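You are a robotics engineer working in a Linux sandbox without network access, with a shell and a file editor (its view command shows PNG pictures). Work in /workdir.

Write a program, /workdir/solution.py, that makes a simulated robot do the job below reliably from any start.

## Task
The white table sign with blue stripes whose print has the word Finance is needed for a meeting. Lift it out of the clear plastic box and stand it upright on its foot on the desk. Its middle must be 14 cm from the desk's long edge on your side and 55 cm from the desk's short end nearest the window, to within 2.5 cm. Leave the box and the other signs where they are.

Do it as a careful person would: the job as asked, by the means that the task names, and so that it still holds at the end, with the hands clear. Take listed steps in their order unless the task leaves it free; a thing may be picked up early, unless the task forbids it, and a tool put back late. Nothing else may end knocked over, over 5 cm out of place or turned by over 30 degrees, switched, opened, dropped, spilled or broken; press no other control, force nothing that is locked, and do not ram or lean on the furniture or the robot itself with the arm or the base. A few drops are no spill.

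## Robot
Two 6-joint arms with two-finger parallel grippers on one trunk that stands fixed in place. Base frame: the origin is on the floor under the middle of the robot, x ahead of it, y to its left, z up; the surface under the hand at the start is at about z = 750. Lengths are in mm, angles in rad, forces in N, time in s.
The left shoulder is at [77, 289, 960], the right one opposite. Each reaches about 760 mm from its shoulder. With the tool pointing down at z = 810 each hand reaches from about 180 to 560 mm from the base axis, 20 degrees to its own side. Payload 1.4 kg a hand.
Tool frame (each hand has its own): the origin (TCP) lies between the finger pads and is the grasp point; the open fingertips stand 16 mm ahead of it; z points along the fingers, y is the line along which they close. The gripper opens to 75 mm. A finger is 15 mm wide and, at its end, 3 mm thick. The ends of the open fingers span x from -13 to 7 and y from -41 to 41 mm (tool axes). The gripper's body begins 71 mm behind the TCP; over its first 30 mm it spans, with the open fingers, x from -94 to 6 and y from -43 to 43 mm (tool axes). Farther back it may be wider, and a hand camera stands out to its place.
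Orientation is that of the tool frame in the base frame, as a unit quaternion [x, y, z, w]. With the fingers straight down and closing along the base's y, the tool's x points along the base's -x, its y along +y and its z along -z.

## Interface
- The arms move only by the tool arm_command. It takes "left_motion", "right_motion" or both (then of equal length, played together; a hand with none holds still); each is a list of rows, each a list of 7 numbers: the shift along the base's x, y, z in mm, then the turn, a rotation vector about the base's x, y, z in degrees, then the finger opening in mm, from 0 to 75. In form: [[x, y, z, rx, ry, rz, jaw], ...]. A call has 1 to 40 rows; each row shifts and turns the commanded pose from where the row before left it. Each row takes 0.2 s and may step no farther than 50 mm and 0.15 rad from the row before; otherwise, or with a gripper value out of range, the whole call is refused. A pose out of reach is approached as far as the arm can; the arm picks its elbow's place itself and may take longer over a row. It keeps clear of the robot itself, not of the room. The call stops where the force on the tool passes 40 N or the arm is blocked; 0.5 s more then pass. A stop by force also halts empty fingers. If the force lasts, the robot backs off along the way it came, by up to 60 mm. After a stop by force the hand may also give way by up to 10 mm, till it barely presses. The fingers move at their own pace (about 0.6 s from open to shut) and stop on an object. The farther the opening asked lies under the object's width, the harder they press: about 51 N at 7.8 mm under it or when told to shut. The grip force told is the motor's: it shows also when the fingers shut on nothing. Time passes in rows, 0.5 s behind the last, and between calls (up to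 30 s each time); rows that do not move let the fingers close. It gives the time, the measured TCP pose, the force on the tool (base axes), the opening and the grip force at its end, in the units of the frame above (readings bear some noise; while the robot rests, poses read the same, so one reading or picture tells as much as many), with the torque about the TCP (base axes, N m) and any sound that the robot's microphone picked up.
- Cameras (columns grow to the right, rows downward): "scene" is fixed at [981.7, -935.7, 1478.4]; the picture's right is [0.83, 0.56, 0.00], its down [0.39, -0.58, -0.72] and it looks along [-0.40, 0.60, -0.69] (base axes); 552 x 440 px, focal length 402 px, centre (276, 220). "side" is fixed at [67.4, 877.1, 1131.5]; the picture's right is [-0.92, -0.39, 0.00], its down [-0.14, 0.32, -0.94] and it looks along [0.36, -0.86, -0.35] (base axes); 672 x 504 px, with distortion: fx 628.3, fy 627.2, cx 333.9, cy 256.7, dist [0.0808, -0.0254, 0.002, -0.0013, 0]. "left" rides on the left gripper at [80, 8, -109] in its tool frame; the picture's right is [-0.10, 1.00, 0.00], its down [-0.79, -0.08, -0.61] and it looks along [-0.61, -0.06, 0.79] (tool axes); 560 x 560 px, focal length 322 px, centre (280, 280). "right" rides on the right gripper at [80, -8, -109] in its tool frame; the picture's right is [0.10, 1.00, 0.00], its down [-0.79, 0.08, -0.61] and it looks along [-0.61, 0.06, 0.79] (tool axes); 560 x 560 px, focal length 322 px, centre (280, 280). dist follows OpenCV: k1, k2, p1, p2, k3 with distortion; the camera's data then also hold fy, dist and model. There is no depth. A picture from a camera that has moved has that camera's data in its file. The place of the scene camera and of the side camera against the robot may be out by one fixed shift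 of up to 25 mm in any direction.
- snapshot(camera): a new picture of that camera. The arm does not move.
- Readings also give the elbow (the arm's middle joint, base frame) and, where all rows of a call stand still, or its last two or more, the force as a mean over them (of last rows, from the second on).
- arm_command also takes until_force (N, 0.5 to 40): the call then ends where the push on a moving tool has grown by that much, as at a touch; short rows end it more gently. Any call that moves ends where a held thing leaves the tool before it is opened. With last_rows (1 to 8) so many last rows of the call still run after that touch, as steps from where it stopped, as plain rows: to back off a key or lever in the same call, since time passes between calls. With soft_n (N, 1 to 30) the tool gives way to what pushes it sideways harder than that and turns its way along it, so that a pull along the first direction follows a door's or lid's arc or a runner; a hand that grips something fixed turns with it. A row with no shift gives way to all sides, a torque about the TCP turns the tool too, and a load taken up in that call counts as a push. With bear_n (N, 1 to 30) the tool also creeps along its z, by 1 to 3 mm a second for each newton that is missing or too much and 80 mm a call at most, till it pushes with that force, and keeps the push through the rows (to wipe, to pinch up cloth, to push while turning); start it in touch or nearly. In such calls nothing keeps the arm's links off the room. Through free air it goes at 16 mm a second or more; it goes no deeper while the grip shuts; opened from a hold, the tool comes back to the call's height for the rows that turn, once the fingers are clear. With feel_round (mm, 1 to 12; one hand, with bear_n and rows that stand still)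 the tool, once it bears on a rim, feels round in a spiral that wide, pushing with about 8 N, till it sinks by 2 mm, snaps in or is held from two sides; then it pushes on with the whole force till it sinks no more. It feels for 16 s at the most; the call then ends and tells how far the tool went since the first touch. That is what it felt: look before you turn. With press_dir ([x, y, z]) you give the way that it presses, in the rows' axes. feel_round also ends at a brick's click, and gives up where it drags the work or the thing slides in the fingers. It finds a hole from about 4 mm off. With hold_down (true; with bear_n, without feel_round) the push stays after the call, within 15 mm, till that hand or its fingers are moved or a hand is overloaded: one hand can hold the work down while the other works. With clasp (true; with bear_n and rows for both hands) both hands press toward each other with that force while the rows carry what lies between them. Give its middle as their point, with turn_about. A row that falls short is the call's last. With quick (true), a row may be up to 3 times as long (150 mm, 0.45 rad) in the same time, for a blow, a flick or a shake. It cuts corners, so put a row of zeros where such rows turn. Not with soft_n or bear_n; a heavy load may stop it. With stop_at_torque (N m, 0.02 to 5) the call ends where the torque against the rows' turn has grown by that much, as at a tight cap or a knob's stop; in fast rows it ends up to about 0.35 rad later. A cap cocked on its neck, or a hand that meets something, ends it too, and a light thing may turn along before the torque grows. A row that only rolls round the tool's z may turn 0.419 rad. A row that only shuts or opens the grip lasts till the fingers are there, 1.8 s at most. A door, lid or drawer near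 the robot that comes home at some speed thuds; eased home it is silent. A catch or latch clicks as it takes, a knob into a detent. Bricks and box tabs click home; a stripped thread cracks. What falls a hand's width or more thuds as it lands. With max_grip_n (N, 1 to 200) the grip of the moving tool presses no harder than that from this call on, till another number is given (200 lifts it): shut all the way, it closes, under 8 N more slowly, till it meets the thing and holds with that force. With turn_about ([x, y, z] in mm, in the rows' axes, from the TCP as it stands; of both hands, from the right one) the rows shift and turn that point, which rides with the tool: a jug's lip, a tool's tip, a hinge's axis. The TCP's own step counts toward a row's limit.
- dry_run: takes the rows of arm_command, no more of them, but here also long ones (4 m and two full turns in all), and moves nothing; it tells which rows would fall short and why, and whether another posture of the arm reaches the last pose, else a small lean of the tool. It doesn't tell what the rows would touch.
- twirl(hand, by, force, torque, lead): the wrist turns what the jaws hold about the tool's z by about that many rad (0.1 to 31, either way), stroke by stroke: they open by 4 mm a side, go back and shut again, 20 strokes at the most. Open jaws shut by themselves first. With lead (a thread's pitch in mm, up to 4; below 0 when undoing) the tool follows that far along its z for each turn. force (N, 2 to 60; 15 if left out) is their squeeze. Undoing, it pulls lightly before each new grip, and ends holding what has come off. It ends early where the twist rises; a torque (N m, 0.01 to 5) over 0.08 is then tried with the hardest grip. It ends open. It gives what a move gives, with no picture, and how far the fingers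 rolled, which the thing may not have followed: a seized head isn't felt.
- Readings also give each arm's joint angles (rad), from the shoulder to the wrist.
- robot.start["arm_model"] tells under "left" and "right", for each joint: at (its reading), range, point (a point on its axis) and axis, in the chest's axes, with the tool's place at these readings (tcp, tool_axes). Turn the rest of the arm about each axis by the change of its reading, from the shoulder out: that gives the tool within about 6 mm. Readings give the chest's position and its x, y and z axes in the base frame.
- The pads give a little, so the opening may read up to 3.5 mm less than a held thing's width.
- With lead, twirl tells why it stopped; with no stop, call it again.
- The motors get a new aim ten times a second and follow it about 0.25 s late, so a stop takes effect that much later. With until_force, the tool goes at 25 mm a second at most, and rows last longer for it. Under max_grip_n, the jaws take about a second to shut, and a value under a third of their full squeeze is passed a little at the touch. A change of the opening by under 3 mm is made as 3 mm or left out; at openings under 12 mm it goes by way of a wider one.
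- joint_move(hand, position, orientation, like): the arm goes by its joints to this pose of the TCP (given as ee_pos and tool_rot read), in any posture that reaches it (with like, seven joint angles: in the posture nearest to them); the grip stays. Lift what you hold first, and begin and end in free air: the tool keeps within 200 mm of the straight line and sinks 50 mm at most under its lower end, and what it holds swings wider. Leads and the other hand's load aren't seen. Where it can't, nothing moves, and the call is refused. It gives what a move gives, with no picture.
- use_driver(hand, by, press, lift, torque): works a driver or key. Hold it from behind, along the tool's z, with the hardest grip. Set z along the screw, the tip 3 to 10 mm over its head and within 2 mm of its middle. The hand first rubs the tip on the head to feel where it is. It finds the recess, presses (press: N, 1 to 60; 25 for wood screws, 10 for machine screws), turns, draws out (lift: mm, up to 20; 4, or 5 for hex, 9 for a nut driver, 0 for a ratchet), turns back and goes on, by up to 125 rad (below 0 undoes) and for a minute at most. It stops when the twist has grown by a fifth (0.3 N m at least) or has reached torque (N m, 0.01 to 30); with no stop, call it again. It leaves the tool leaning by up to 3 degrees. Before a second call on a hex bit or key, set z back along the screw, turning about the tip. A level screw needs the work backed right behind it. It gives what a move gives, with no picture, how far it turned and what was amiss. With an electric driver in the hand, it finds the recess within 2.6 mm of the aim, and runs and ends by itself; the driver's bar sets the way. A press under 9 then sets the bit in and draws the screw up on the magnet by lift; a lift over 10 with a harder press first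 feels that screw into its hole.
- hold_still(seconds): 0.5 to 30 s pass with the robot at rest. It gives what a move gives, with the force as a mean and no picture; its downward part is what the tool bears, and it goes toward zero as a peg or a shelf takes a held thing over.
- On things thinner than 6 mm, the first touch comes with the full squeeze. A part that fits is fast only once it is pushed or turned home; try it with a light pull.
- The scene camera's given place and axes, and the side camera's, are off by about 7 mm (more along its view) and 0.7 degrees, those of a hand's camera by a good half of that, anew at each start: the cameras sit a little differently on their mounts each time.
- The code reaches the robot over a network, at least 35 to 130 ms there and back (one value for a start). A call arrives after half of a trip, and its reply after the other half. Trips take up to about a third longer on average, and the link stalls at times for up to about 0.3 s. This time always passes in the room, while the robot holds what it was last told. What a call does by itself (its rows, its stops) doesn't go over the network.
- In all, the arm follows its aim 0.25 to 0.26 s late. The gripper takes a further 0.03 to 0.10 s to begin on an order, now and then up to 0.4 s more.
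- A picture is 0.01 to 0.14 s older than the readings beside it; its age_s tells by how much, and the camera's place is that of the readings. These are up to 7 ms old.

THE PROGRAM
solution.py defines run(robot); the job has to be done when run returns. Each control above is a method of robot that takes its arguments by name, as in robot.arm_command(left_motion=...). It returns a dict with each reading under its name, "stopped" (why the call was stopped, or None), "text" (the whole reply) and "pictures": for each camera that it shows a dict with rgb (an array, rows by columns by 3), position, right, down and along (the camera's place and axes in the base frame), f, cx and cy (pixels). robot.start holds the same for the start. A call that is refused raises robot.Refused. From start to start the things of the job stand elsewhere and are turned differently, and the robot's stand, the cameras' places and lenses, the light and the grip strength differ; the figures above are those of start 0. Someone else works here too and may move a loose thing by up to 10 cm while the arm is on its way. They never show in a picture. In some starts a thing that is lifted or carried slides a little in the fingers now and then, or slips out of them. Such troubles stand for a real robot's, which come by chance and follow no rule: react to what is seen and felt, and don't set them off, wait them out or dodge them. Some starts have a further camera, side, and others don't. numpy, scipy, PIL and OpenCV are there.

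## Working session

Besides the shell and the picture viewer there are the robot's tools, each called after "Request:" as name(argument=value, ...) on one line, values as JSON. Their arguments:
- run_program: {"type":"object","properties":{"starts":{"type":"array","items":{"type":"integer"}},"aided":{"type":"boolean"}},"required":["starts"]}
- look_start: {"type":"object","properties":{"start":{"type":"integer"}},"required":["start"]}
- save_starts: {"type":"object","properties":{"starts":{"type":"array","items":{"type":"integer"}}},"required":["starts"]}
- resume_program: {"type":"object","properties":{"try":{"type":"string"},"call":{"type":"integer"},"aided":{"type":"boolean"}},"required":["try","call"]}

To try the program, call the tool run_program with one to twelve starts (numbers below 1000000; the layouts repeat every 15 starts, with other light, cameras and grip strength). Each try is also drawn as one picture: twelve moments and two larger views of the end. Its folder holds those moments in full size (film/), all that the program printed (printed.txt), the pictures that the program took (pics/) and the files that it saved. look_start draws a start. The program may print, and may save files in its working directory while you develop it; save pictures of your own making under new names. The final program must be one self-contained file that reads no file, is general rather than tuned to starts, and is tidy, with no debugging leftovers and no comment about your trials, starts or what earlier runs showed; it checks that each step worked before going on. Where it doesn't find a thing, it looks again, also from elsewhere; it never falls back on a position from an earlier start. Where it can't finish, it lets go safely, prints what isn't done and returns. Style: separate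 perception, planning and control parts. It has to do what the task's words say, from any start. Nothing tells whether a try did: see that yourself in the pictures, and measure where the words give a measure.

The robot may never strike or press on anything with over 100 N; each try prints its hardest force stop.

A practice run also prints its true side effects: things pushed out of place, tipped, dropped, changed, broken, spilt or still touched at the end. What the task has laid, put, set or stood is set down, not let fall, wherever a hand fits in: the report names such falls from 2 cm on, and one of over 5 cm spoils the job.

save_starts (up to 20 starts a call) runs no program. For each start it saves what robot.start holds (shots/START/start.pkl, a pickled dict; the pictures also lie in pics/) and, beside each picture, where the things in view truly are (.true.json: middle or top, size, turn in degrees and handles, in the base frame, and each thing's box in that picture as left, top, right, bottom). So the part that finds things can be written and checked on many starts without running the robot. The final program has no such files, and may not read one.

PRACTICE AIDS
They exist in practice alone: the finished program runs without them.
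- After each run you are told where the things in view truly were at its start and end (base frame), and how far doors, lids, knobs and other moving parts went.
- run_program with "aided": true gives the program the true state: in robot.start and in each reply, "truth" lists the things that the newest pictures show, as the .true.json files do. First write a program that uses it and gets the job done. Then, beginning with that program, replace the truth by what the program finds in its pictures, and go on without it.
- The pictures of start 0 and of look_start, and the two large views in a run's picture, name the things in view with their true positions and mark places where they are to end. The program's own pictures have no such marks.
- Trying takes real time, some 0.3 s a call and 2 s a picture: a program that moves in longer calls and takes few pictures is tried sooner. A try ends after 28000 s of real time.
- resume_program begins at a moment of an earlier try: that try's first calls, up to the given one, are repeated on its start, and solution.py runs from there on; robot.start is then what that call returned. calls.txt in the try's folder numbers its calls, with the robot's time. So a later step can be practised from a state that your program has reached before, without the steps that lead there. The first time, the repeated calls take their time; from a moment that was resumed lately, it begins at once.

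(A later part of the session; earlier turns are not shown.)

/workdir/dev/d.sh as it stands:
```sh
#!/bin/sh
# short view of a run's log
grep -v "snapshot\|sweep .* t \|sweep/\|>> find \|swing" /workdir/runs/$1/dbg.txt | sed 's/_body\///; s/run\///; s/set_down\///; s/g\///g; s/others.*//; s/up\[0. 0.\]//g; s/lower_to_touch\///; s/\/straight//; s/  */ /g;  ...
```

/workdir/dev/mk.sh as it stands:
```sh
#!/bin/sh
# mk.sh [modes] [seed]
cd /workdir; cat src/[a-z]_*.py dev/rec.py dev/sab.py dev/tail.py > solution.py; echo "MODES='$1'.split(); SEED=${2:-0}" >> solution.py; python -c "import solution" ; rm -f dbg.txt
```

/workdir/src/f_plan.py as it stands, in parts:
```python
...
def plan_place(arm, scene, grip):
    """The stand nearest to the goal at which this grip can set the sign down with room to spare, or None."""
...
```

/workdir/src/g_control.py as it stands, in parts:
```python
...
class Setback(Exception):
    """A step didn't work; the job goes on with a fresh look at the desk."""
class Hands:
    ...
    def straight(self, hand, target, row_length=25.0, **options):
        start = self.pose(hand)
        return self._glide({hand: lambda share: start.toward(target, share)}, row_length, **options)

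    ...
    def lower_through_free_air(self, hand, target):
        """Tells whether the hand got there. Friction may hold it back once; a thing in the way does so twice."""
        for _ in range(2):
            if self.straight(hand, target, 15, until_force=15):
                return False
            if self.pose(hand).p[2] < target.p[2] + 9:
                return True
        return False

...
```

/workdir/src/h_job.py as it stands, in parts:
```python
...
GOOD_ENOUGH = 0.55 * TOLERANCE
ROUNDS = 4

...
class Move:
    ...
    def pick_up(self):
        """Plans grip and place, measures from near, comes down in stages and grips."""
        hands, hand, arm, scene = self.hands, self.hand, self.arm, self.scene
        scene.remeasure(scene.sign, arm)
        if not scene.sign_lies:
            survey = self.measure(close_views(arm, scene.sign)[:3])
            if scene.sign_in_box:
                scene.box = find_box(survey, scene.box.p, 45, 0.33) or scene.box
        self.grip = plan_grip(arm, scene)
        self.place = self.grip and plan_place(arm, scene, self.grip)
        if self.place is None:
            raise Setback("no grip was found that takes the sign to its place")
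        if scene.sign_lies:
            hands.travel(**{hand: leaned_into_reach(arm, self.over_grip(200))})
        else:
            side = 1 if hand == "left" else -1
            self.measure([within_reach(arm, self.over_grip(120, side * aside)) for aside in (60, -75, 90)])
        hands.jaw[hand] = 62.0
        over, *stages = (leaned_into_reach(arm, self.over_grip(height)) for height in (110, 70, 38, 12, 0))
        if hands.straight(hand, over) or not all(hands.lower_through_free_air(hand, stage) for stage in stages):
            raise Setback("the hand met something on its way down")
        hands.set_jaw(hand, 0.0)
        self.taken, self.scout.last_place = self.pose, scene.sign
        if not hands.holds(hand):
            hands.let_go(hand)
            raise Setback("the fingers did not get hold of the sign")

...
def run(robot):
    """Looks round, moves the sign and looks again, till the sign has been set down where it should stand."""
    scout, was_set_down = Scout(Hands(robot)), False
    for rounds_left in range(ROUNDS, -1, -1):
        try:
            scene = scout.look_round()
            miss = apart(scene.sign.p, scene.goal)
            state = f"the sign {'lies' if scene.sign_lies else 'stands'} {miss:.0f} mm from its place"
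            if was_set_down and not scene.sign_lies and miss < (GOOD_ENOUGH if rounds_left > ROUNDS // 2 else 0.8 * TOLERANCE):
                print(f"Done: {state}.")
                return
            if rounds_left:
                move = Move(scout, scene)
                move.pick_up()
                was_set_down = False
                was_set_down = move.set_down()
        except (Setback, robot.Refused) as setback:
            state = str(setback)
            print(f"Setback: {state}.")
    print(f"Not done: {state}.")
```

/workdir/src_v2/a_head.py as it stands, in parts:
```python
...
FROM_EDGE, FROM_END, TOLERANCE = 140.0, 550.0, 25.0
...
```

Request:
run_program(starts=[61,66,69,70], aided=true)

```text
start 61: the program ran to its end; ended at 163 s after 103 calls; force stops 0; side effects: sign tipped; picture: runs/020_start61/film.png
truly, at the start (base frame, mm): table sign middle [520.0, 238.0, 808.0], turned 0.0 degrees; right desk top [490.0, -130.0, 750.0], turned -90.0 degrees; left latch of the clear box middle [517.0, 448.0, 860.0], turned to 158.0 degrees (shut 0.0, open 158.0); right latch of the clear box middle [521.0, 32.0, 860.0], turned to 158.0 degrees (shut 0.0, open 158.0); table sign middle [600.0, 650.0, 804.0], turned -76.0 degrees; clear storage box middle [519.0, 240.0, 822.0], turned -89.0 degrees; table sign middle [396.0, -403.0, 804.0], turned 174.0 degrees
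truly, at the end (base frame, mm): table sign middle [522.0, 200.0, 768.0], turned 9.0 degrees; right desk top [490.0, -130.0, 750.0], turned -90.0 degrees; clear storage box middle [519.0, 240.0, 822.0], turned -89.0 degrees; left latch of the clear box middle [517.0, 448.0, 860.0], turned to 158.0 degrees (shut 0.0, open 158.0); right latch of the clear box middle [521.0, 32.0, 860.0], turned to 158.0 degrees (shut 0.0, open 158.0); table sign middle [396.0, -403.0, 804.0], turned 174.0 degrees
truly, parts that move: left latch of the clear box turns from 0 (shut) to 158 (open) degrees: 158 at the start, 158 to 158 on the way, 158 at the end; right latch of the clear box turns from 0 (shut) to 158 (open) degrees: 158 at the start, 158 to 158 on the way, 158 at the end; right cable flap turns from 0 (shut) to 100 (open) degrees: -0 at the start, -0 to -0 on the way, -0 at the end
Setback: TOPPLED.
Setback: the hand met something on its way down.
Setback: the hand met something on its way down.
Setback: the hand met something on its way down.
Not done: the sign lies 494 mm from its place.

start 66: the program ran to its end; ended at 197 s after 120 calls; force stops 0; side effects: none; picture: runs/020_start66/film.png
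truly, at the start (base frame, mm): table sign middle [520.0, 212.0, 808.0], turned 0.0 degrees; right desk top [490.0, -180.0, 750.0], turned -90.0 degrees; right latch of the clear box middle [521.0, 6.0, 860.0], turned to 158.0 degrees (shut 0.0, open 158.0); left latch of the clear box middle [517.0, 422.0, 860.0], turned to 158.0 degrees (shut 0.0, open 158.0); table sign middle [396.0, -429.0, 804.0], turned 174.0 degrees; clear storage box middle [519.0, 214.0, 822.0], turned -89.0 degrees; table sign middle [600.0, 600.0, 804.0], turned -76.0 degrees
truly, at the end (base frame, mm): table sign middle [352.0, -229.0, 804.0], turned 4.0 degrees; right desk top [490.0, -180.0, 750.0], turned -90.0 degrees; clear storage box middle [518.0, 214.0, 822.0], turned -90.0 degrees; left latch of the clear box middle [516.0, 422.0, 860.0], turned to 158.0 degrees (shut 0.0, open 158.0); table sign middle [396.0, -429.0, 804.0], turned 174.0 degrees; right latch of the clear box middle [520.0, 6.0, 860.0], turned to 158.0 degrees (shut 0.0, open 158.0)
truly, parts that move: right latch of the clear box turns from 0 (shut) to 158 (open) degrees: 158 at the start, 158 to 158 on the way, 158 at the end; left latch of the clear box turns from 0 (shut) to 158 (open) degrees: 158 at the start, 158 to 158 on the way, 158 at the end; right cable flap turns from 0 (shut) to 100 (open) degrees: -0 at the start, -0 to -0 on the way, -0 at the end
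Setback: TOPPLED.
Setback: the hand met something on its way down.
Setback: the hand met something on its way down.
Not done: the sign stands 31 mm from its place.

start 69: the program ran to its end; ended at 161 s after 103 calls; force stops 0; side effects: sign tipped; picture: runs/020_start69/film.png
truly, at the start (base frame, mm): table sign middle [520.0, 338.0, 808.0], turned 0.0 degrees; right desk top [490.0, -80.0, 750.0], turned -90.0 degrees; left latch of the clear box middle [517.0, 548.0, 860.0], turned to 158.0 degrees (shut 0.0, open 158.0); right latch of the clear box middle [521.0, 132.0, 860.0], turned to 158.0 degrees (shut 0.0, open 158.0); table sign middle [396.0, -303.0, 804.0], turned 174.0 degrees; clear storage box middle [519.0, 340.0, 822.0], turned -89.0 degrees; table sign middle [600.0, 700.0, 804.0], turned -76.0 degrees
truly, at the end (base frame, mm): table sign middle [525.0, 281.0, 768.0], turned 4.0 degrees; right desk top [490.0, -80.0, 750.0], turned -90.0 degrees; right latch of the clear box middle [521.0, 132.0, 860.0], turned to 158.0 degrees (shut 0.0, open 158.0); clear storage box middle [519.0, 340.0, 822.0], turned -89.0 degrees; table sign middle [396.0, -303.0, 804.0], turned 174.0 degrees; left latch of the clear box middle [517.0, 548.0, 860.0], turned to 158.0 degrees (shut 0.0, open 158.0)
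truly, parts that move: left latch of the clear box turns from 0 (shut) to 158 (open) degrees: 158 at the start, 158 to 158 on the way, 158 at the end; right latch of the clear box turns from 0 (shut) to 158 (open) degrees: 158 at the start, 158 to 158 on the way, 158 at the end; right cable flap turns from 0 (shut) to 100 (open) degrees: -0 at the start, -0 to -0 on the way, -0 at the end
Setback: TOPPLED.
Setback: the hand met something on its way down.
Setback: the hand met something on its way down.
Setback: the hand met something on its way down.
Not done: the sign lies 504 mm from its place.

start 70: the program ran to its end; ended at 160 s after 101 calls; force stops 0; side effects: none; picture: runs/020_start70/film.png
truly, at the start (base frame, mm): table sign middle [520.0, 71.0, 808.0], turned 0.0 degrees; right desk top [490.0, -180.0, 750.0], turned -90.0 degrees; left latch of the clear box middle [517.0, 281.0, 860.0], turned to 158.0 degrees (shut 0.0, open 158.0); right latch of the clear box middle [521.0, -135.0, 860.0], turned to 158.0 degrees (shut 0.0, open 158.0); table sign middle [600.0, 600.0, 804.0], turned -76.0 degrees; clear storage box middle [519.0, 73.0, 822.0], turned -89.0 degrees; table sign middle [396.0, -570.0, 804.0], turned 174.0 degrees
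truly, at the end (base frame, mm): table sign middle [338.0, -253.0, 804.0], turned -44.0 degrees; right desk top [490.0, -180.0, 750.0], turned -90.0 degrees; left latch of the clear box middle [517.0, 281.0, 860.0], turned to 158.0 degrees (shut 0.0, open 158.0); clear storage box middle [519.0, 73.0, 822.0], turned -89.0 degrees; table sign middle [396.0, -570.0, 804.0], turned 174.0 degrees
truly, parts that move: left latch of the clear box turns from 0 (shut) to 158 (open) degrees: 158 at the start, 158 to 158 on the way, 158 at the end; right latch of the clear box turns from 0 (shut) to 158 (open) degrees: 158 at the start, 158 to 158 on the way, 158 at the end; right cable flap turns from 0 (shut) to 100 (open) degrees: -0 at the start, -0 to -0 on the way, -0 at the end
Setback: TOPPLED.
Done: the sign stands 1 mm from its place.
```

```bash
cd /workdir; for s in 61 69 66; do dev/d.sh 020_start$s 230 | sed -n '/TOPPLED/,$p' | head -14; done; dev/d.sh 019_start64 230 | sed -n '/TOPPLED/,$p' | head -14
```

```text
PRINT Setback: TOPPLED.
 32 look_round/raise_hands l t 48.3 n 3 d [0. 0. 71.2] at [457. 196.2 1027.5] F [-5.1, 1.3, -2.7] w 75.1 | S [522. 200. 768.] y9 t103 foot732
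 >> find_box [515. 243.9 750. ] h2 
 >> look_round goal [328.2 -205.7 750. ] sign [510.4 256.7 776.3] h-170 up[10.1 -54.9] box [515. 243.9 750. ] h2 
 >> plan_grip off -0 depth 106 tilt 0
 >> plan_place [357.9 -210. 764. ] h-4 up[-2.5 -31.9]
 47 pick_up/travel l t 71.8 n 17 d [116.3 10. -70. ] at [509.1 250.8 1000.9] F [-7.2, 1.9, -3.6] w 0.0 | S [522. 200. 768.] y9 t103 foot732
 48 pick_up l t 73.7 n 7 d [2.5 -0.7 -94.6] at [517.2 249.4 908.3] F [-4.7, 0.8, -0.7] w 62.5 | S [522. 200. 768.] y9 t103 foot732
 49 pick_up/<genexpr>/lower_through_free_air l t 76.2 n 5 d [-5.6 0.7 -42. ] at [507.4 249.6 866.2] F [-1.1, 0.1, 0.1] w 62.5 | S [522. 200. 768.] y9 t103 foot732
 50 pick_up/<genexpr>/lower_through_free_air l t 78.3 n 5 d [4.2 0.5 -31.9] at [509.1 249.3 832.4] F [5.3, -0.5, -0.1] w 62.5 stopped in row 5 (left hand): the force on the tool changed by as much as was asked; the commanded pose 
PRINT Setback: the hand met something on its way down.
 51 look_round/raise_hands l t 80.5 n 8 d [0. 0. 187.6] at [516.3 248.9 1025.6] F [-3.0, -0.2, -2.2] w 62.5 | S [522. 200. 768.] y9 t103 foot732
 >> find_box [515. 243.9 750. ] h2 
 >> look_round goal [328.4 -202.3 750. ] sign [510.4 258. 776.1] h-170 up[10. -54.9] box [515. 243.9 750. ] h2 
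PRINT Setback: TOPPLED.
 33 look_round/raise_hands l t 50.2 n 3 d [0. 0. 71.9] at [455. 303.1 1027.3] F [-5.9, -0.5, -3.2] w 74.7 | S [525. 281. 768.] y4 t103 foot732
 >> find_box [523.7 327.6 750. ] h-2 
 >> look_round goal [341.5 -148.4 750. ] sign [525.6 318.8 776.8] h-177 up[2.8 -55.7] box [523.7 327.6 750. ] h-2 
 >> plan_grip off -0 depth 106 tilt 0
 >> plan_place [371.1 -152.6 764. ] h-5 up[-2.9 -31.9]
 48 pick_up/travel l t 74.3 n 16 d [134.5 70.7 -70.3] at [526.1 309.6 1000.9] F [0.3, -1.2, 1.1] w 0.0 | S [525. 281. 768.] y4 t103 foot732
 49 pick_up l t 76.3 n 7 d [-0.1 2.5 -94.1] at [527.2 312.8 907.3] F [2.7, -0.4, 1.2] w 62.3 | S [525. 281. 768.] y4 t103 foot732
 50 pick_up/<genexpr>/lower_through_free_air l t 77.3 n 5 d [-1.2 -0.7 -40.5] at [530. 312.3 908.4] F [-9.7, 0.9, -2.5] w 62.3 stopped in row 2 (left hand): the force on the tool changed by as much as was asked; the commanded pose
PRINT Setback: the hand met something on its way down.
 51 look_round/raise_hands l t 78.9 n 5 d [0. 0. 111.6] at [527.3 312.8 1010.4] F [-1.0, 0.3, -3.2] w 62.3 | S [525. 281. 768.] y4 t103 foot732
 >> find_box [523.7 327.6 750. ] h-2 
 >> look_round goal [340.8 -149.3 750. ] sign [526. 316.9 777.1] h-177 up[2.6 -55.7] box [523.7 327.6 750. ] h-2 
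 >> plan_grip off -0 depth 106 tilt 0
PRINT Setback: TOPPLED.
 33 look_round/raise_hands l t 51.9 n 3 d [0. 0. 67.6] at [439.1 174.6 1020.6] F [0.4, 0.4, -1.7] w 74.8 | S [516. 167. 768.] y2 t103 foot732
 >> find_box [521. 215.2 750. ] h2 
 >> look_round goal [339.1 -252.8 750. ] sign [520.7 223.4 776.2] h-178 up[1.9 -55.8] box [521. 215.2 750. ] h2 
 >> plan_grip off -0 depth 106 tilt 5
 >> plan_place [359.3 -247. 764. ] h3 up[1.6 -32. ]
 48 pick_up/travel l t 75.5 n 15 d [131.6 -24.7 -75. ] at [520.9 217.6 1002.2] F [-5.9, 2.5, -2.5] w 0.0 | S [516. 167. 768.] y2 t103 foot732
 49 pick_up l t 77.5 n 7 d [0.1 -0.9 -96. ] at [521.7 217.3 908.7] F [0.9, 1.0, 1.6] w 61.5 | S [516. 167. 768.] y2 t103 foot732
 50 pick_up/<genexpr>/lower_through_free_air l t 78.7 n 5 d [-0.7 -0.6 -42.5] at [519.6 217. 898.2] F [-2.3, -0.5, -1.3] w 61.5 stopped in row 2 (left hand): the force on the tool changed by as much as was asked; the commanded pos
PRINT Setback: the hand met something on its way down.
 51 look_round/raise_hands l t 80.5 n 6 d [0. 0. 121.8] at [520.2 216.9 1019.2] F [0.2, 0.8, -0.9] w 61.5 | S [516. 167. 768.] y2 t103 foot732
 >> find_box [521. 215.2 750. ] h2 
 >> look_round goal [338.8 -251.3 750. ] sign [520.8 224.2 776.4] h-178 up[1.9 -55.8] box [521. 215.2 750. ] h2 
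 >> plan_grip off -0 depth 106 tilt 5
PRINT Setback: TOPPLED.
 32 look_round/raise_hands l t 53.4 n 3 d [0. 0. 70.6] at [538.4 204.1 1034.5] F [-2.7, 0.7, -1.1] w 74.8 | S [614. 187. 768.] y2 t103 foot732
 >> find_box [613.6 237.4 750. ] h2 
 >> look_round goal [441.5 -253.3 750. ] sign [609.4 235. 776.6] h-178 up[1.7 -55.8] box [613.6 237.4 750. ] h2 
 >> plan_grip off 65 depth 106 tilt 10
 >> plan_place [471.5 -257.6 764. ] h-0 up[-0.2 -32. ]
 47 pick_up/travel l t 78.5 n 15 d [152.5 -16.7 -65. ] at [543. 226.4 1002.8] F [-0.5, 1.2, 0.5] w 0.0 | S [614. 187. 768.] y2 t103 foot732
 48 pick_up l t 80.5 n 7 d [1.6 -0.1 -96.2] at [544.4 225.5 907.2] F [-0.5, 0.7, 0.3] w 61.5 | S [614. 187. 768.] y2 t103 foot732
 49 pick_up/<genexpr>/lower_through_free_air l t 83.2 n 5 d [0.2 0.8 -40.6] at [545.4 224.7 866.7] F [-2.2, 0.1, -0.8] w 61.5 stopped in row 5 (left hand): the force on the tool changed by as much as was asked; the commanded pose 
PRINT Setback: the hand met something on its way down.
 50 look_round/raise_hands l t 85.3 n 7 d [0. 0. 153.3] at [549. 225.8 1010.4] F [5.9, -0.4, 0.0] w 61.5 | S [614. 187. 768.] y2 t103 foot732
 >> find_box [613.6 234.4 750. ] h0 
 >> look_round goal [441.5 -253.1 750. ] sign [609.9 230.7 776.7] h-179 up[1. -55.8] box [613.6 234.4 750. ] h0 
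 >> plan_grip off 65 depth 106 tilt 10
```

```bash
cd /workdir; python - <<'E'
def sub(f,a,b):
    s=open('src/'+f).read(); assert s.count(a)==1,(f,a,s.count(a)); open('src/'+f,'w').write(s.replace(a,b))
sub('g_control.py',"""Friction may hold it back once; a thing in the way does so twice.\"\"\"
        for _ in range(2):
            if self.straight(hand, target, 15, until_force=15):
                return False
""","""Friction may hold it back or stop it once; a thing in the way does so twice.\"\"\"
        stopped = None
        for _ in range(2):
            stopped = self.straight(hand, target, 15, until_force=28 if stopped else 15)
""")
sub('h_job.py',"ROUNDS = 4","ROUNDS = 8")
E
dev/mk.sh "box" 1
```

```text
(no output)
```

Request:
run_program(starts=[61,66,69,71], aided=true)

```text
start 61: the program ran to its end; ended at 235 s after 147 calls; force stops 0; side effects: none; picture: runs/021_start61/film.png
truly, at the start (base frame, mm): table sign middle [520.0, 238.0, 808.0], turned 0.0 degrees; right desk top [490.0, -130.0, 750.0], turned -90.0 degrees; left latch of the clear box middle [517.0, 448.0, 860.0], turned to 158.0 degrees (shut 0.0, open 158.0); right latch of the clear box middle [521.0, 32.0, 860.0], turned to 158.0 degrees (shut 0.0, open 158.0); table sign middle [600.0, 650.0, 804.0], turned -76.0 degrees; clear storage box middle [519.0, 240.0, 822.0], turned -89.0 degrees; table sign middle [396.0, -403.0, 804.0], turned 174.0 degrees
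truly, at the end (base frame, mm): table sign middle [330.0, -217.0, 804.0], turned 75.0 degrees; right desk top [490.0, -130.0, 750.0], turned -90.0 degrees; clear storage box middle [519.0, 240.0, 822.0], turned -89.0 degrees; left latch of the clear box middle [517.0, 448.0, 860.0], turned to 158.0 degrees (shut 0.0, open 158.0); right latch of the clear box middle [521.0, 32.0, 860.0], turned to 158.0 degrees (shut 0.0, open 158.0); table sign middle [396.0, -403.0, 804.0], turned 174.0 degrees
truly, parts that move: left latch of the clear box turns from 0 (shut) to 158 (open) degrees: 158 at the start, 158 to 158 on the way, 158 at the end; right latch of the clear box turns from 0 (shut) to 158 (open) degrees: 158 at the start, 158 to 158 on the way, 158 at the end; right cable flap turns from 0 (shut) to 100 (open) degrees: -0 at the start, -0 to -0 on the way, -0 at the end; earbud case lid turns from 0 (shut) to 100 (open) degrees: -0 at the start, -0 to -0 on the way, -0 at the end; power bank button slides from 0 (shut) to 1 (open) mm: -0 at the start, -0 to -0 on the way, -0 at the end
Setback: TOPPLED.
Setback: the sign slipped out of the fingers.
Done: the sign stands 15 mm from its place.

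start 66: the program ran to its end; ended at 192 s after 125 calls; force stops 0; side effects: none; picture: runs/021_start66/film.png
truly, at the start (base frame, mm): table sign middle [520.0, 212.0, 808.0], turned 0.0 degrees; right desk top [490.0, -180.0, 750.0], turned -90.0 degrees; right latch of the clear box middle [521.0, 6.0, 860.0], turned to 158.0 degrees (shut 0.0, open 158.0); left latch of the clear box middle [517.0, 422.0, 860.0], turned to 158.0 degrees (shut 0.0, open 158.0); table sign middle [396.0, -429.0, 804.0], turned 174.0 degrees; clear storage box middle [519.0, 214.0, 822.0], turned -89.0 degrees; table sign middle [600.0, 600.0, 804.0], turned -76.0 degrees
truly, at the end (base frame, mm): table sign middle [341.0, -249.0, 804.0], turned 1.0 degrees; right desk top [490.0, -180.0, 750.0], turned -90.0 degrees; clear storage box middle [519.0, 214.0, 822.0], turned -89.0 degrees; left latch of the clear box middle [517.0, 422.0, 860.0], turned to 158.0 degrees (shut 0.0, open 158.0); table sign middle [396.0, -429.0, 804.0], turned 174.0 degrees; right latch of the clear box middle [521.0, 6.0, 860.0], turned to 158.0 degrees (shut 0.0, open 158.0)
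truly, parts that move: right latch of the clear box turns from 0 (shut) to 158 (open) degrees: 158 at the start, 158 to 158 on the way, 158 at the end; left latch of the clear box turns from 0 (shut) to 158 (open) degrees: 158 at the start, 158 to 158 on the way, 158 at the end; right cable flap turns from 0 (shut) to 100 (open) degrees: -0 at the start, -0 to -0 on the way, -0 at the end
Setback: TOPPLED.
Done: the sign stands 10 mm from its place.

start 69: the program ran to its end; ended at 186 s after 118 calls; force stops 0; side effects: none; picture: runs/021_start69/film.png
truly, at the start (base frame, mm): table sign middle [520.0, 338.0, 808.0], turned 0.0 degrees; right desk top [490.0, -80.0, 750.0], turned -90.0 degrees; left latch of the clear box middle [517.0, 548.0, 860.0], turned to 158.0 degrees (shut 0.0, open 158.0); right latch of the clear box middle [521.0, 132.0, 860.0], turned to 158.0 degrees (shut 0.0, open 158.0); table sign middle [396.0, -303.0, 804.0], turned 174.0 degrees; clear storage box middle [519.0, 340.0, 822.0], turned -89.0 degrees; table sign middle [600.0, 700.0, 804.0], turned -76.0 degrees
truly, at the end (base frame, mm): table sign middle [348.0, -152.0, 804.0], turned 1.0 degrees; right desk top [490.0, -80.0, 750.0], turned -90.0 degrees; right latch of the clear box middle [521.0, 132.0, 860.0], turned to 158.0 degrees (shut 0.0, open 158.0); clear storage box middle [519.0, 340.0, 822.0], turned -89.0 degrees; table sign middle [396.0, -303.0, 804.0], turned 174.0 degrees; left latch of the clear box middle [517.0, 548.0, 860.0], turned to 158.0 degrees (shut 0.0, open 158.0)
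truly, parts that move: left latch of the clear box turns from 0 (shut) to 158 (open) degrees: 158 at the start, 158 to 158 on the way, 158 at the end; right latch of the clear box turns from 0 (shut) to 158 (open) degrees: 158 at the start, 158 to 158 on the way, 158 at the end; right cable flap turns from 0 (shut) to 100 (open) degrees: -0 at the start, -0 to -0 on the way, -0 at the end
Setback: TOPPLED.
Done: the sign stands 9 mm from its place.

start 71: the program ran to its end; ended at 214 s after 138 calls; force stops 0; side effects: none; picture: runs/021_start71/film.png
truly, at the start (base frame, mm): table sign middle [520.0, 93.0, 808.0], turned 0.0 degrees; right desk top [490.0, -130.0, 750.0], turned -90.0 degrees; right latch of the clear box middle [521.0, -113.0, 860.0], turned to 158.0 degrees (shut 0.0, open 158.0); left latch of the clear box middle [517.0, 303.0, 860.0], turned to 158.0 degrees (shut 0.0, open 158.0); clear storage box middle [519.0, 95.0, 822.0], turned -89.0 degrees; table sign middle [396.0, -548.0, 804.0], turned 174.0 degrees; table sign middle [600.0, 650.0, 804.0], turned -76.0 degrees
truly, at the end (base frame, mm): table sign middle [338.0, -204.0, 804.0], turned 178.0 degrees; right desk top [490.0, -130.0, 750.0], turned -90.0 degrees; left latch of the clear box middle [517.0, 303.0, 860.0], turned to 158.0 degrees (shut 0.0, open 158.0); clear storage box middle [519.0, 95.0, 822.0], turned -89.0 degrees; table sign middle [396.0, -548.0, 804.0], turned 174.0 degrees; right latch of the clear box middle [521.0, -113.0, 860.0], turned to 158.0 degrees (shut 0.0, open 158.0)
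truly, parts that move: right latch of the clear box turns from 0 (shut) to 158 (open) degrees: 158 at the start, 158 to 158 on the way, 158 at the end; left latch of the clear box turns from 0 (shut) to 158 (open) degrees: 158 at the start, 158 to 158 on the way, 158 at the end; right cable flap turns from 0 (shut) to 100 (open) degrees: -0 at the start, -0 to -0 on the way, -0 at the end; earbud case lid turns from 0 (shut) to 100 (open) degrees: -0 at the start, -0 to -0 on the way, -0 at the end; right pedestal top drawer slides from 0 (shut) to 360 (open) mm: 0 at the start, 0 to 0 on the way, 0 at the end; drawer key turns from 0 (shut) to 90 (open) degrees: 90 at the start, 90 to 90 on the way, 90 at the end
Setback: TOPPLED.
Done: the sign stands 3 mm from its place.
```

```bash
cd /workdir; python dev/sum.py 021; dev/d.sh 021_start61 190 | tail -42
```

```text
021_start61 SABOTAGE box | seen[190. 448.] g55/55/15 dz-3 SETBACK: TOPPLED. | seen[181. 465.] g-0/106/0 dz31 1t101f36 -0t96f178 -1t95f198 242t103f-22 rel[164. -16.] SETBACK: THE SIGN SLIPPED OUT OF THE FINGERS. | seen[163.  46.] g-0/106/0 dz33 4t102f16 8t107f159 2t109f199 -44t39f230 -47t36f125 -46t36f22 -46t36f0 | seen[69.  1.] g-0/58/0 dz-6 1t2f16 36t0f0 35t0f0 rel[-10. -17.] | seen[ -8. -13.]
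021_start66 SABOTAGE box | seen[186. 469.] g60/49/25 dz0 SETBACK: TOPPLED. | seen[182. 478.] g-0/106/5 dz29 2t103f23 2t99f172 3t98f205 -46t40f225 -50t35f146 -50t36f31 -50t36f6 | seen[13. 27.] g-0/58/0 dz-5 1t1f17 1t0f31 1t0f31 rel[1. 1.] | seen[ 2. 10.]
021_start69 SABOTAGE box | seen[180. 477.] g60/58/10 dz-5 SETBACK: TOPPLED. | seen[177. 482.] g-0/106/0 dz29 2t104f35 8t104f152 9t103f191 191t0f0 97t0f0 -14t0f0 -33t0f0 | seen[33. -1.] g-0/58/0 dz-7 18t0f0 35t0f0 35t0f0 rel[ 8. -2.] | seen[ 9. -1.]
021_start71 SABOTAGE box | seen[173. 297.] g65/55/15 dz-2 SETBACK: TOPPLED. | seen[163. 280.] g-0/106/5 dz34 2t103f37 24t107f158 -3t109f189 -19t62f164 -32t39f107 -32t39f9 -35t36f0 | seen[  47. -134.] g-0/58/5 dz-6 1t2f51 -0t1f221 -0t7f241 6t9f239 6t4f131 rel[-2. -4.] | seen[ 1. -3.]
 86 h/carry/go/travel r t 147.6 n 20 d [-98.1 -33.7 -17.1] at [361. -200.5 1027.8] F [1.3, 2.5, -1.1] w 4.1 | S [419. -216. 1039.] y71 t39 foot980
 87 h/carry/go r t 149.8 n 8 d [16.5 2.6 -110.4] at [375.1 -199.7 924. ] F [-0.7, 0.5, 0.5] w 4.1 | S [432. -213. 938.] y73 t36 foot875
 88 h/carry/go r t 152.8 n 12 d [2.4 1.8 -101.6] at [378.1 -197.1 820.2] F [-1.4, -0.2, 0.6] w 4.1 | S [437. -211. 833.] y74 t36 foot772
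 89 h/carry/go r t 153.9 n 3 d [-0.6 -0.8 -24.8] at [378.2 -197.9 798.6] F [0.7, 0.7, -0.9] w 4.1 | S [437. -213. 812.] y73 t36 foot750
 90 h/nudge r t 154.9 n 2 d [0. 0. -5.] at [379.3 -198.8 797.3] F [-1.6, 0.8, 3.7] w 4.1 | S [438. -213. 811.] y74 t36 foot750
 91 h/nudge r t 155.9 n 2 d [0. 0. -5.] at [380.4 -200. 795.5] F [-2.5, 0.3, 4.9] w 4.1 | S [439. -214. 810.] y73 t35 foot750
 92 h/nudge r t 156.8 n 2 d [0. 0. -5.] at [381.2 -201.3 793.8] F [-2.4, 0.3, 6.0] w 4.1 | S [440. -215. 809.] y73 t34 foot750
 93 h/nudge r t 157.8 n 2 d [0. 0. -5.] at [382.5 -201.9 791.9] F [-2.5, 0.8, 6.3] w 4.1 | S [441. -216. 809.] y73 t33 foot750
 94 h/nudge r t 158.8 n 2 d [0. 0. -5.] at [383.6 -202.3 791. ] F [-3.0, -0.7, 8.1] w 4.1 | S [442. -217. 809.] y73 t32 foot750
 95 h/nudge r t 159.8 n 2 d [0. 0. 10.] at [383.5 -202.2 792.7] F [0.3, 0.0, -1.4] w 4.1 | S [442. -217. 809.] y73 t33 foot750
 >> lower_to_touch True
 96 h/tip_upright/set_jaw r t 161.3 n 3 d [0. 0. 0.] at [382.4 -198.2 787.2] F [-0.3, 0.0, -1.0] w 16.0 | S [429. -213. 809.] y73 t20 foot750
 97 h/tip_upright r t 163.7 n 9 d [-47.4 16. 21.2] at [336.2 -185.2 803.8] F [2.0, 1.4, -3.6] w 16.0 | S [408. -207. 804.] y72 t0 foot750
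 98 look_round/raise_hands r t 166.1 n 9 d [0. 0. 216.2] at [333.3 -185.5 1017. ] F [0.1, -2.5, -2.2] w 16.0 | S [408. -207. 804.] y72 t0 foot750
 >> find_box [520.9 238.2 750. ] h2 
 >> look_round goal [328.2 -203.6 750. ] sign [397. -202.3 752.8] h-106 box [520.9 238.2 750. ] h2 
113 pick_up/measure/measure/travel r t 189.6 n 21 d [136.4 222.8 -55.4] at [322.5 -260.6 989.2] F [1.0, -0.1, 1.6] w 0.0 | S [408. -207. 804.] y72 t0 foot750
 >> measure [398.8 -208. 750.3] h-104 err [1.9 4.8 -0. ] m0.82 r0.75
 >> plan_grip off -0 depth 58 tilt 0
 >> plan_place [330. -209.4 750. ] h79 
115 pick_up/measure/measure/travel r t 193.8 n 11 d [134.5 38.1 -69.4] at [456.2 -220.6 921.6] F [-4.6, -2.7, -1.5] w 0.0 | S [408. -207. 804.] y72 t0 foot750
117 pick_up/measure/measure/travel r t 195.9 n 6 d [-130.2 30.7 -1.8] at [326.5 -192.6 916.5] F [3.5, 0.8, -0.4] w 0.0 | S [408. -207. 804.] y72 t0 foot750
 >> measure [408.1 -198.9 750.8] h-103 err [-0.3 3.9 -0. ] m0.70 r0.78
119 pick_up r t 198.4 n 6 d [81.6 -6.3 -6.2] at [407.5 -197.5 914.3] F [-3.8, -0.4, -0.6] w 61.7 | S [408. -207. 804.] y72 t0 foot750
120 pick_up/<genexpr>/lower_through_free_air r t 201.0 n 6 d [0.6 -1.4 -44. ] at [410.9 -196.1 872.7] F [-0.7, 1.1, 1.6] w 61.7 | S [408. -207. 804.] y72 t0 foot750
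121 pick_up/<genexpr>/lower_through_free_air r t 203.1 n 5 d [-2.8 -2.8 -34.4] at [407.4 -198.2 837.1] F [0.3, -0.6, 0.6] w 61.7 | S [408. -207. 804.] y72 t0 foot750
122 pick_up/<genexpr>/lower_through_free_air r t 204.9 n 3 d [0.7 -0.7 -24.8] at [408.9 -199.2 813.3] F [0.1, 0.2, 1.7] w 61.7 | S [408. -207. 804.] y72 t0 foot750
123 pick_up/<genexpr>/lower_through_free_air r t 206.2 n 3 d [-0.8 0.3 -13. ] at [406.6 -199.1 797.7] F [-3.0, -1.0, 1.3] w 61.7 | S [408. -207. 804.] y72 t0 foot750
124 pick_up/set_jaw r t 207.8 n 3 d [0. 0. 0.] at [406.9 -199.4 797.6] F [-2.9, -1.8, 0.3] w 3.8 | S [404. -206. 804.] y72 t0 foot750
125 h/lift/go r t 208.9 n 3 d [0. 0. 30.] at [401.6 -201.2 816.8] F [-0.6, 0.6, -2.9] w 3.8 | S [399. -207. 822.] y72 t2 foot766
126 h/shift/go r t 210.7 n 6 d [-72.8 -8.8 10.8] at [332.5 -211. 833.2] F [2.8, -0.3, -1.5] w 3.8 | S [330. -218. 804.] y75 t0 foot750
127 h/shift/go r t 211.9 n 3 d [-3.7 1. -5.6] at [332.4 -210.2 832.6] F [3.4, -0.5, 1.7] w 3.8 | S [330. -217. 804.] y75 t0 foot750
128 h/nudge r t 212.8 n 2 d [0. 0. -5.] at [332.6 -209.9 832.2] F [4.3, -1.0, 6.1] w 3.8 | S [330. -217. 804.] y75 t0 foot750
129 h/nudge r t 213.8 n 2 d [0. 0. -5.] at [332.6 -210. 831.8] F [3.9, 0.0, 9.5] w 3.8 | S [330. -217. 804.] y75 t0 foot750
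130 h/nudge r t 214.8 n 2 d [0. 0. 10.] at [332.7 -210.1 832.6] F [3.3, 0.0, 1.8] w 3.8 | S [330. -217. 804.] y75 t0 foot750
 >> lower_to_touch True
131 h/let_go/set_jaw r t 216.4 n 3 d [0. 0. 0.] at [329.4 -209.6 830.8] F [-1.1, -0.5, 0.0] w 55.4 | S [330. -217. 804.] y75 t0 foot750
132 h/let_go r t 218.3 n 7 d [-7. -0.9 99.7] at [322. -212.4 925.4] F [0.9, -1.0, -1.5] w 55.4 | S [330. -217. 804.] y75 t0 foot750
133 look_round/raise_hands r t 219.9 n 5 d [0. 0. 94.6] at [321.7 -211.8 1021.1] F [-0.9, -1.2, -1.6] w 55.4 | S [330. -217. 804.] y75 t0 foot750
 >> find_box [520.9 238.2 750. ] h2 
 >> look_round goal [328.8 -203.3 750. ] sign [320.5 -216.2 753.4] h-103 box [520.9 238.2 750. ] h2 
PRINT Done: the sign stands 15 mm from its place.
```

```bash
cd /workdir; python - <<'E'
def sub(f,a,b):
    s=open('src/'+f).read(); assert s.count(a)==1,(f,a,s.count(a)); open('src/'+f,'w').write(s.replace(a,b))
sub('h_job.py',"""        self.place = self.grip and plan_place(arm, scene, self.grip)
        if self.place is None:
            raise Setback("no grip was found that takes the sign to its place")
""","""        if self.grip is None:
            raise Setback("no grip on the sign is in reach")
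""")
sub('h_job.py',"""        hands.jaw[hand] = 62.0
""","""        self.place = plan_place(arm, scene, self.grip)
        if self.place is None:
            raise Setback("there is no room in reach to set the sign down")
        hands.jaw[hand] = 62.0
""")
sub('h_job.py',"(GOOD_ENOUGH if rounds_left > ROUNDS // 2 else 0.8 * TOLERANCE)","(GOOD_ENOUGH if rounds_left else TOLERANCE)")
E
dev/mk.sh "shallow pivot" 1
```

```text
(no output)
```

Request:
run_program(starts=[72,73,74,75,77,79], aided=true)

```text
start 72: the program ran to its end; ended at 103 s after 67 calls; force stops 0; side effects: none; picture: runs/022_start72/film.png
truly, at the start (base frame, mm): table sign middle [570.0, 183.0, 808.0], turned 0.0 degrees; right desk top [540.0, -80.0, 750.0], turned -90.0 degrees; right latch of the clear box middle [571.0, -23.0, 860.0], turned to 158.0 degrees (shut 0.0, open 158.0); left latch of the clear box middle [567.0, 393.0, 860.0], turned to 158.0 degrees (shut 0.0, open 158.0); table sign middle [446.0, -458.0, 804.0], turned 174.0 degrees; clear storage box middle [569.0, 185.0, 822.0], turned -89.0 degrees
truly, at the end (base frame, mm): table sign middle [387.0, -153.0, 804.0], turned -47.0 degrees; right desk top [540.0, -80.0, 750.0], turned -90.0 degrees; left latch of the clear box middle [567.0, 393.0, 860.0], turned to 158.0 degrees (shut 0.0, open 158.0); clear storage box middle [569.0, 185.0, 822.0], turned -89.0 degrees; table sign middle [446.0, -458.0, 804.0], turned 174.0 degrees; right latch of the clear box middle [571.0, -23.0, 860.0], turned to 158.0 degrees (shut 0.0, open 158.0)
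truly, parts that move: right latch of the clear box turns from 0 (shut) to 158 (open) degrees: 158 at the start, 158 to 158 on the way, 158 at the end; left latch of the clear box turns from 0 (shut) to 158 (open) degrees: 158 at the start, 158 to 158 on the way, 158 at the end; right cable flap turns from 0 (shut) to 100 (open) degrees: -0 at the start, -0 to -0 on the way, -0 at the end
Done: the sign stands 1 mm from its place.

start 73: the program ran to its end; ended at 122 s after 81 calls; force stops 0; side effects: none; picture: runs/022_start73/film.png
truly, at the start (base frame, mm): table sign middle [570.0, 195.0, 808.0], turned 0.0 degrees; right desk top [540.0, -180.0, 750.0], turned -90.0 degrees; left latch of the clear box middle [567.0, 405.0, 860.0], turned to 158.0 degrees (shut 0.0, open 158.0); right latch of the clear box middle [571.0, -11.0, 860.0], turned to 158.0 degrees (shut 0.0, open 158.0); table sign middle [650.0, 600.0, 804.0], turned -76.0 degrees; clear storage box middle [569.0, 197.0, 822.0], turned -89.0 degrees; table sign middle [446.0, -446.0, 804.0], turned 174.0 degrees
truly, at the end (base frame, mm): table sign middle [392.0, -264.0, 804.0], turned -49.0 degrees; right desk top [540.0, -180.0, 750.0], turned -90.0 degrees; clear storage box middle [569.0, 197.0, 822.0], turned -89.0 degrees; left latch of the clear box middle [567.0, 405.0, 860.0], turned to 158.0 degrees (shut 0.0, open 158.0); table sign middle [446.0, -446.0, 804.0], turned 174.0 degrees; right latch of the clear box middle [571.0, -11.0, 860.0], turned to 158.0 degrees (shut 0.0, open 158.0)
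truly, parts that move: left latch of the clear box turns from 0 (shut) to 158 (open) degrees: 158 at the start, 158 to 158 on the way, 158 at the end; right latch of the clear box turns from 0 (shut) to 158 (open) degrees: 158 at the start, 158 to 158 on the way, 158 at the end
Done: the sign stands 7 mm from its place.

start 74: the program ran to its end; ended at 125 s after 85 calls; force stops 0; side effects: none; picture: runs/022_start74/film.png
truly, at the start (base frame, mm): table sign middle [620.0, 215.0, 808.0], turned 0.0 degrees; right desk top [590.0, -180.0, 750.0], turned -90.0 degrees; left latch of the clear box middle [617.0, 425.0, 860.0], turned to 158.0 degrees (shut 0.0, open 158.0); right latch of the clear box middle [621.0, 9.0, 860.0], turned to 158.0 degrees (shut 0.0, open 158.0); table sign middle [496.0, -426.0, 804.0], turned 174.0 degrees; table sign middle [700.0, 600.0, 804.0], turned -76.0 degrees; clear storage box middle [619.0, 217.0, 822.0], turned -89.0 degrees
truly, at the end (base frame, mm): table sign middle [438.0, -262.0, 804.0], turned -37.0 degrees; right desk top [590.0, -180.0, 750.0], turned -90.0 degrees; clear storage box middle [619.0, 217.0, 822.0], turned -89.0 degrees; left latch of the clear box middle [617.0, 425.0, 860.0], turned to 158.0 degrees (shut 0.0, open 158.0); right latch of the clear box middle [621.0, 9.0, 860.0], turned to 158.0 degrees (shut 0.0, open 158.0); table sign middle [496.0, -426.0, 804.0], turned 174.0 degrees
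truly, parts that move: left latch of the clear box turns from 0 (shut) to 158 (open) degrees: 158 at the start, 158 to 158 on the way, 158 at the end; right latch of the clear box turns from 0 (shut) to 158 (open) degrees: 158 at the start, 158 to 158 on the way, 158 at the end
Done: the sign stands 13 mm from its place.

start 75: the program ran to its end; ended at 164 s after 111 calls; force stops 0; side effects: none; picture: runs/022_start75/film.png
truly, at the start (base frame, mm): table sign middle [570.0, 72.0, 808.0], turned 0.0 degrees; right desk top [540.0, -130.0, 750.0], turned -90.0 degrees; right latch of the clear box middle [571.0, -134.0, 860.0], turned to 158.0 degrees (shut 0.0, open 158.0); left latch of the clear box middle [567.0, 282.0, 860.0], turned to 158.0 degrees (shut 0.0, open 158.0); table sign middle [446.0, -569.0, 804.0], turned 174.0 degrees; clear storage box middle [569.0, 74.0, 822.0], turned -89.0 degrees
truly, at the end (base frame, mm): table sign middle [397.0, -207.0, 804.0], turned -22.0 degrees; right desk top [540.0, -130.0, 750.0], turned -90.0 degrees; left latch of the clear box middle [567.0, 282.0, 860.0], turned to 158.0 degrees (shut 0.0, open 158.0); clear storage box middle [569.0, 74.0, 822.0], turned -89.0 degrees; table sign middle [446.0, -569.0, 804.0], turned 174.0 degrees
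truly, parts that move: right latch of the clear box turns from 0 (shut) to 158 (open) degrees: 158 at the start, 158 to 158 on the way, 158 at the end; left latch of the clear box turns from 0 (shut) to 158 (open) degrees: 158 at the start, 158 to 158 on the way, 158 at the end; right cable flap turns from 0 (shut) to 100 (open) degrees: -0 at the start, -0 to -0 on the way, -0 at the end
Done: the sign stands 12 mm from its place.

start 77: the program ran to its end; ended at 100 s after 66 calls; force stops 0; side effects: none; picture: runs/022_start77/film.png
truly, at the start (base frame, mm): table sign middle [473.0, 219.0, 808.0], turned 0.0 degrees; right desk top [540.0, -80.0, 750.0], turned -90.0 degrees; left latch of the clear box middle [470.0, 429.0, 860.0], turned to 158.0 degrees (shut 0.0, open 158.0); right latch of the clear box middle [474.0, 13.0, 860.0], turned to 158.0 degrees (shut 0.0, open 158.0); table sign middle [349.0, -421.0, 804.0], turned 174.0 degrees; table sign middle [664.0, -230.0, 804.0], turned -67.0 degrees; clear storage box middle [472.0, 221.0, 822.0], turned -89.0 degrees; table sign middle [650.0, 700.0, 804.0], turned -76.0 degrees
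truly, at the end (base frame, mm): table sign middle [388.0, -150.0, 804.0], turned -42.0 degrees; right desk top [540.0, -80.0, 750.0], turned -90.0 degrees; clear storage box middle [472.0, 221.0, 822.0], turned -89.0 degrees; table sign middle [349.0, -421.0, 804.0], turned 174.0 degrees; left latch of the clear box middle [470.0, 429.0, 860.0], turned to 158.0 degrees (shut 0.0, open 158.0); right latch of the clear box middle [474.0, 13.0, 860.0], turned to 158.0 degrees (shut 0.0, open 158.0)
truly, parts that move: left latch of the clear box turns from 0 (shut) to 158 (open) degrees: 158 at the start, 158 to 158 on the way, 158 at the end; right latch of the clear box turns from 0 (shut) to 158 (open) degrees: 158 at the start, 158 to 158 on the way, 158 at the end
Done: the sign stands 1 mm from its place.

start 79: the program ran to its end; ended at 111 s after 70 calls; force stops 0; side effects: none; picture: runs/022_start79/film.png
truly, at the start (base frame, mm): table sign middle [620.0, 242.0, 808.0], turned 0.0 degrees; right desk top [590.0, -180.0, 750.0], turned -90.0 degrees; left latch of the clear box middle [617.0, 452.0, 860.0], turned to 158.0 degrees (shut 0.0, open 158.0); right latch of the clear box middle [621.0, 36.0, 860.0], turned to 158.0 degrees (shut 0.0, open 158.0); table sign middle [700.0, 600.0, 804.0], turned -76.0 degrees; clear storage box middle [619.0, 244.0, 822.0], turned -89.0 degrees; table sign middle [496.0, -399.0, 804.0], turned 174.0 degrees
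truly, at the end (base frame, mm): table sign middle [431.0, -249.0, 804.0], turned -37.0 degrees; right desk top [590.0, -180.0, 750.0], turned -90.0 degrees; clear storage box middle [619.0, 244.0, 822.0], turned -89.0 degrees; left latch of the clear box middle [617.0, 452.0, 860.0], turned to 158.0 degrees (shut 0.0, open 158.0); right latch of the clear box middle [621.0, 36.0, 860.0], turned to 158.0 degrees (shut 0.0, open 158.0); table sign middle [496.0, -399.0, 804.0], turned 174.0 degrees
truly, parts that move: left latch of the clear box turns from 0 (shut) to 158 (open) degrees: 158 at the start, 158 to 158 on the way, 158 at the end; right latch of the clear box turns from 0 (shut) to 158 (open) degrees: 158 at the start, 158 to 158 on the way, 158 at the end
Done: the sign stands 10 mm from its place.
```

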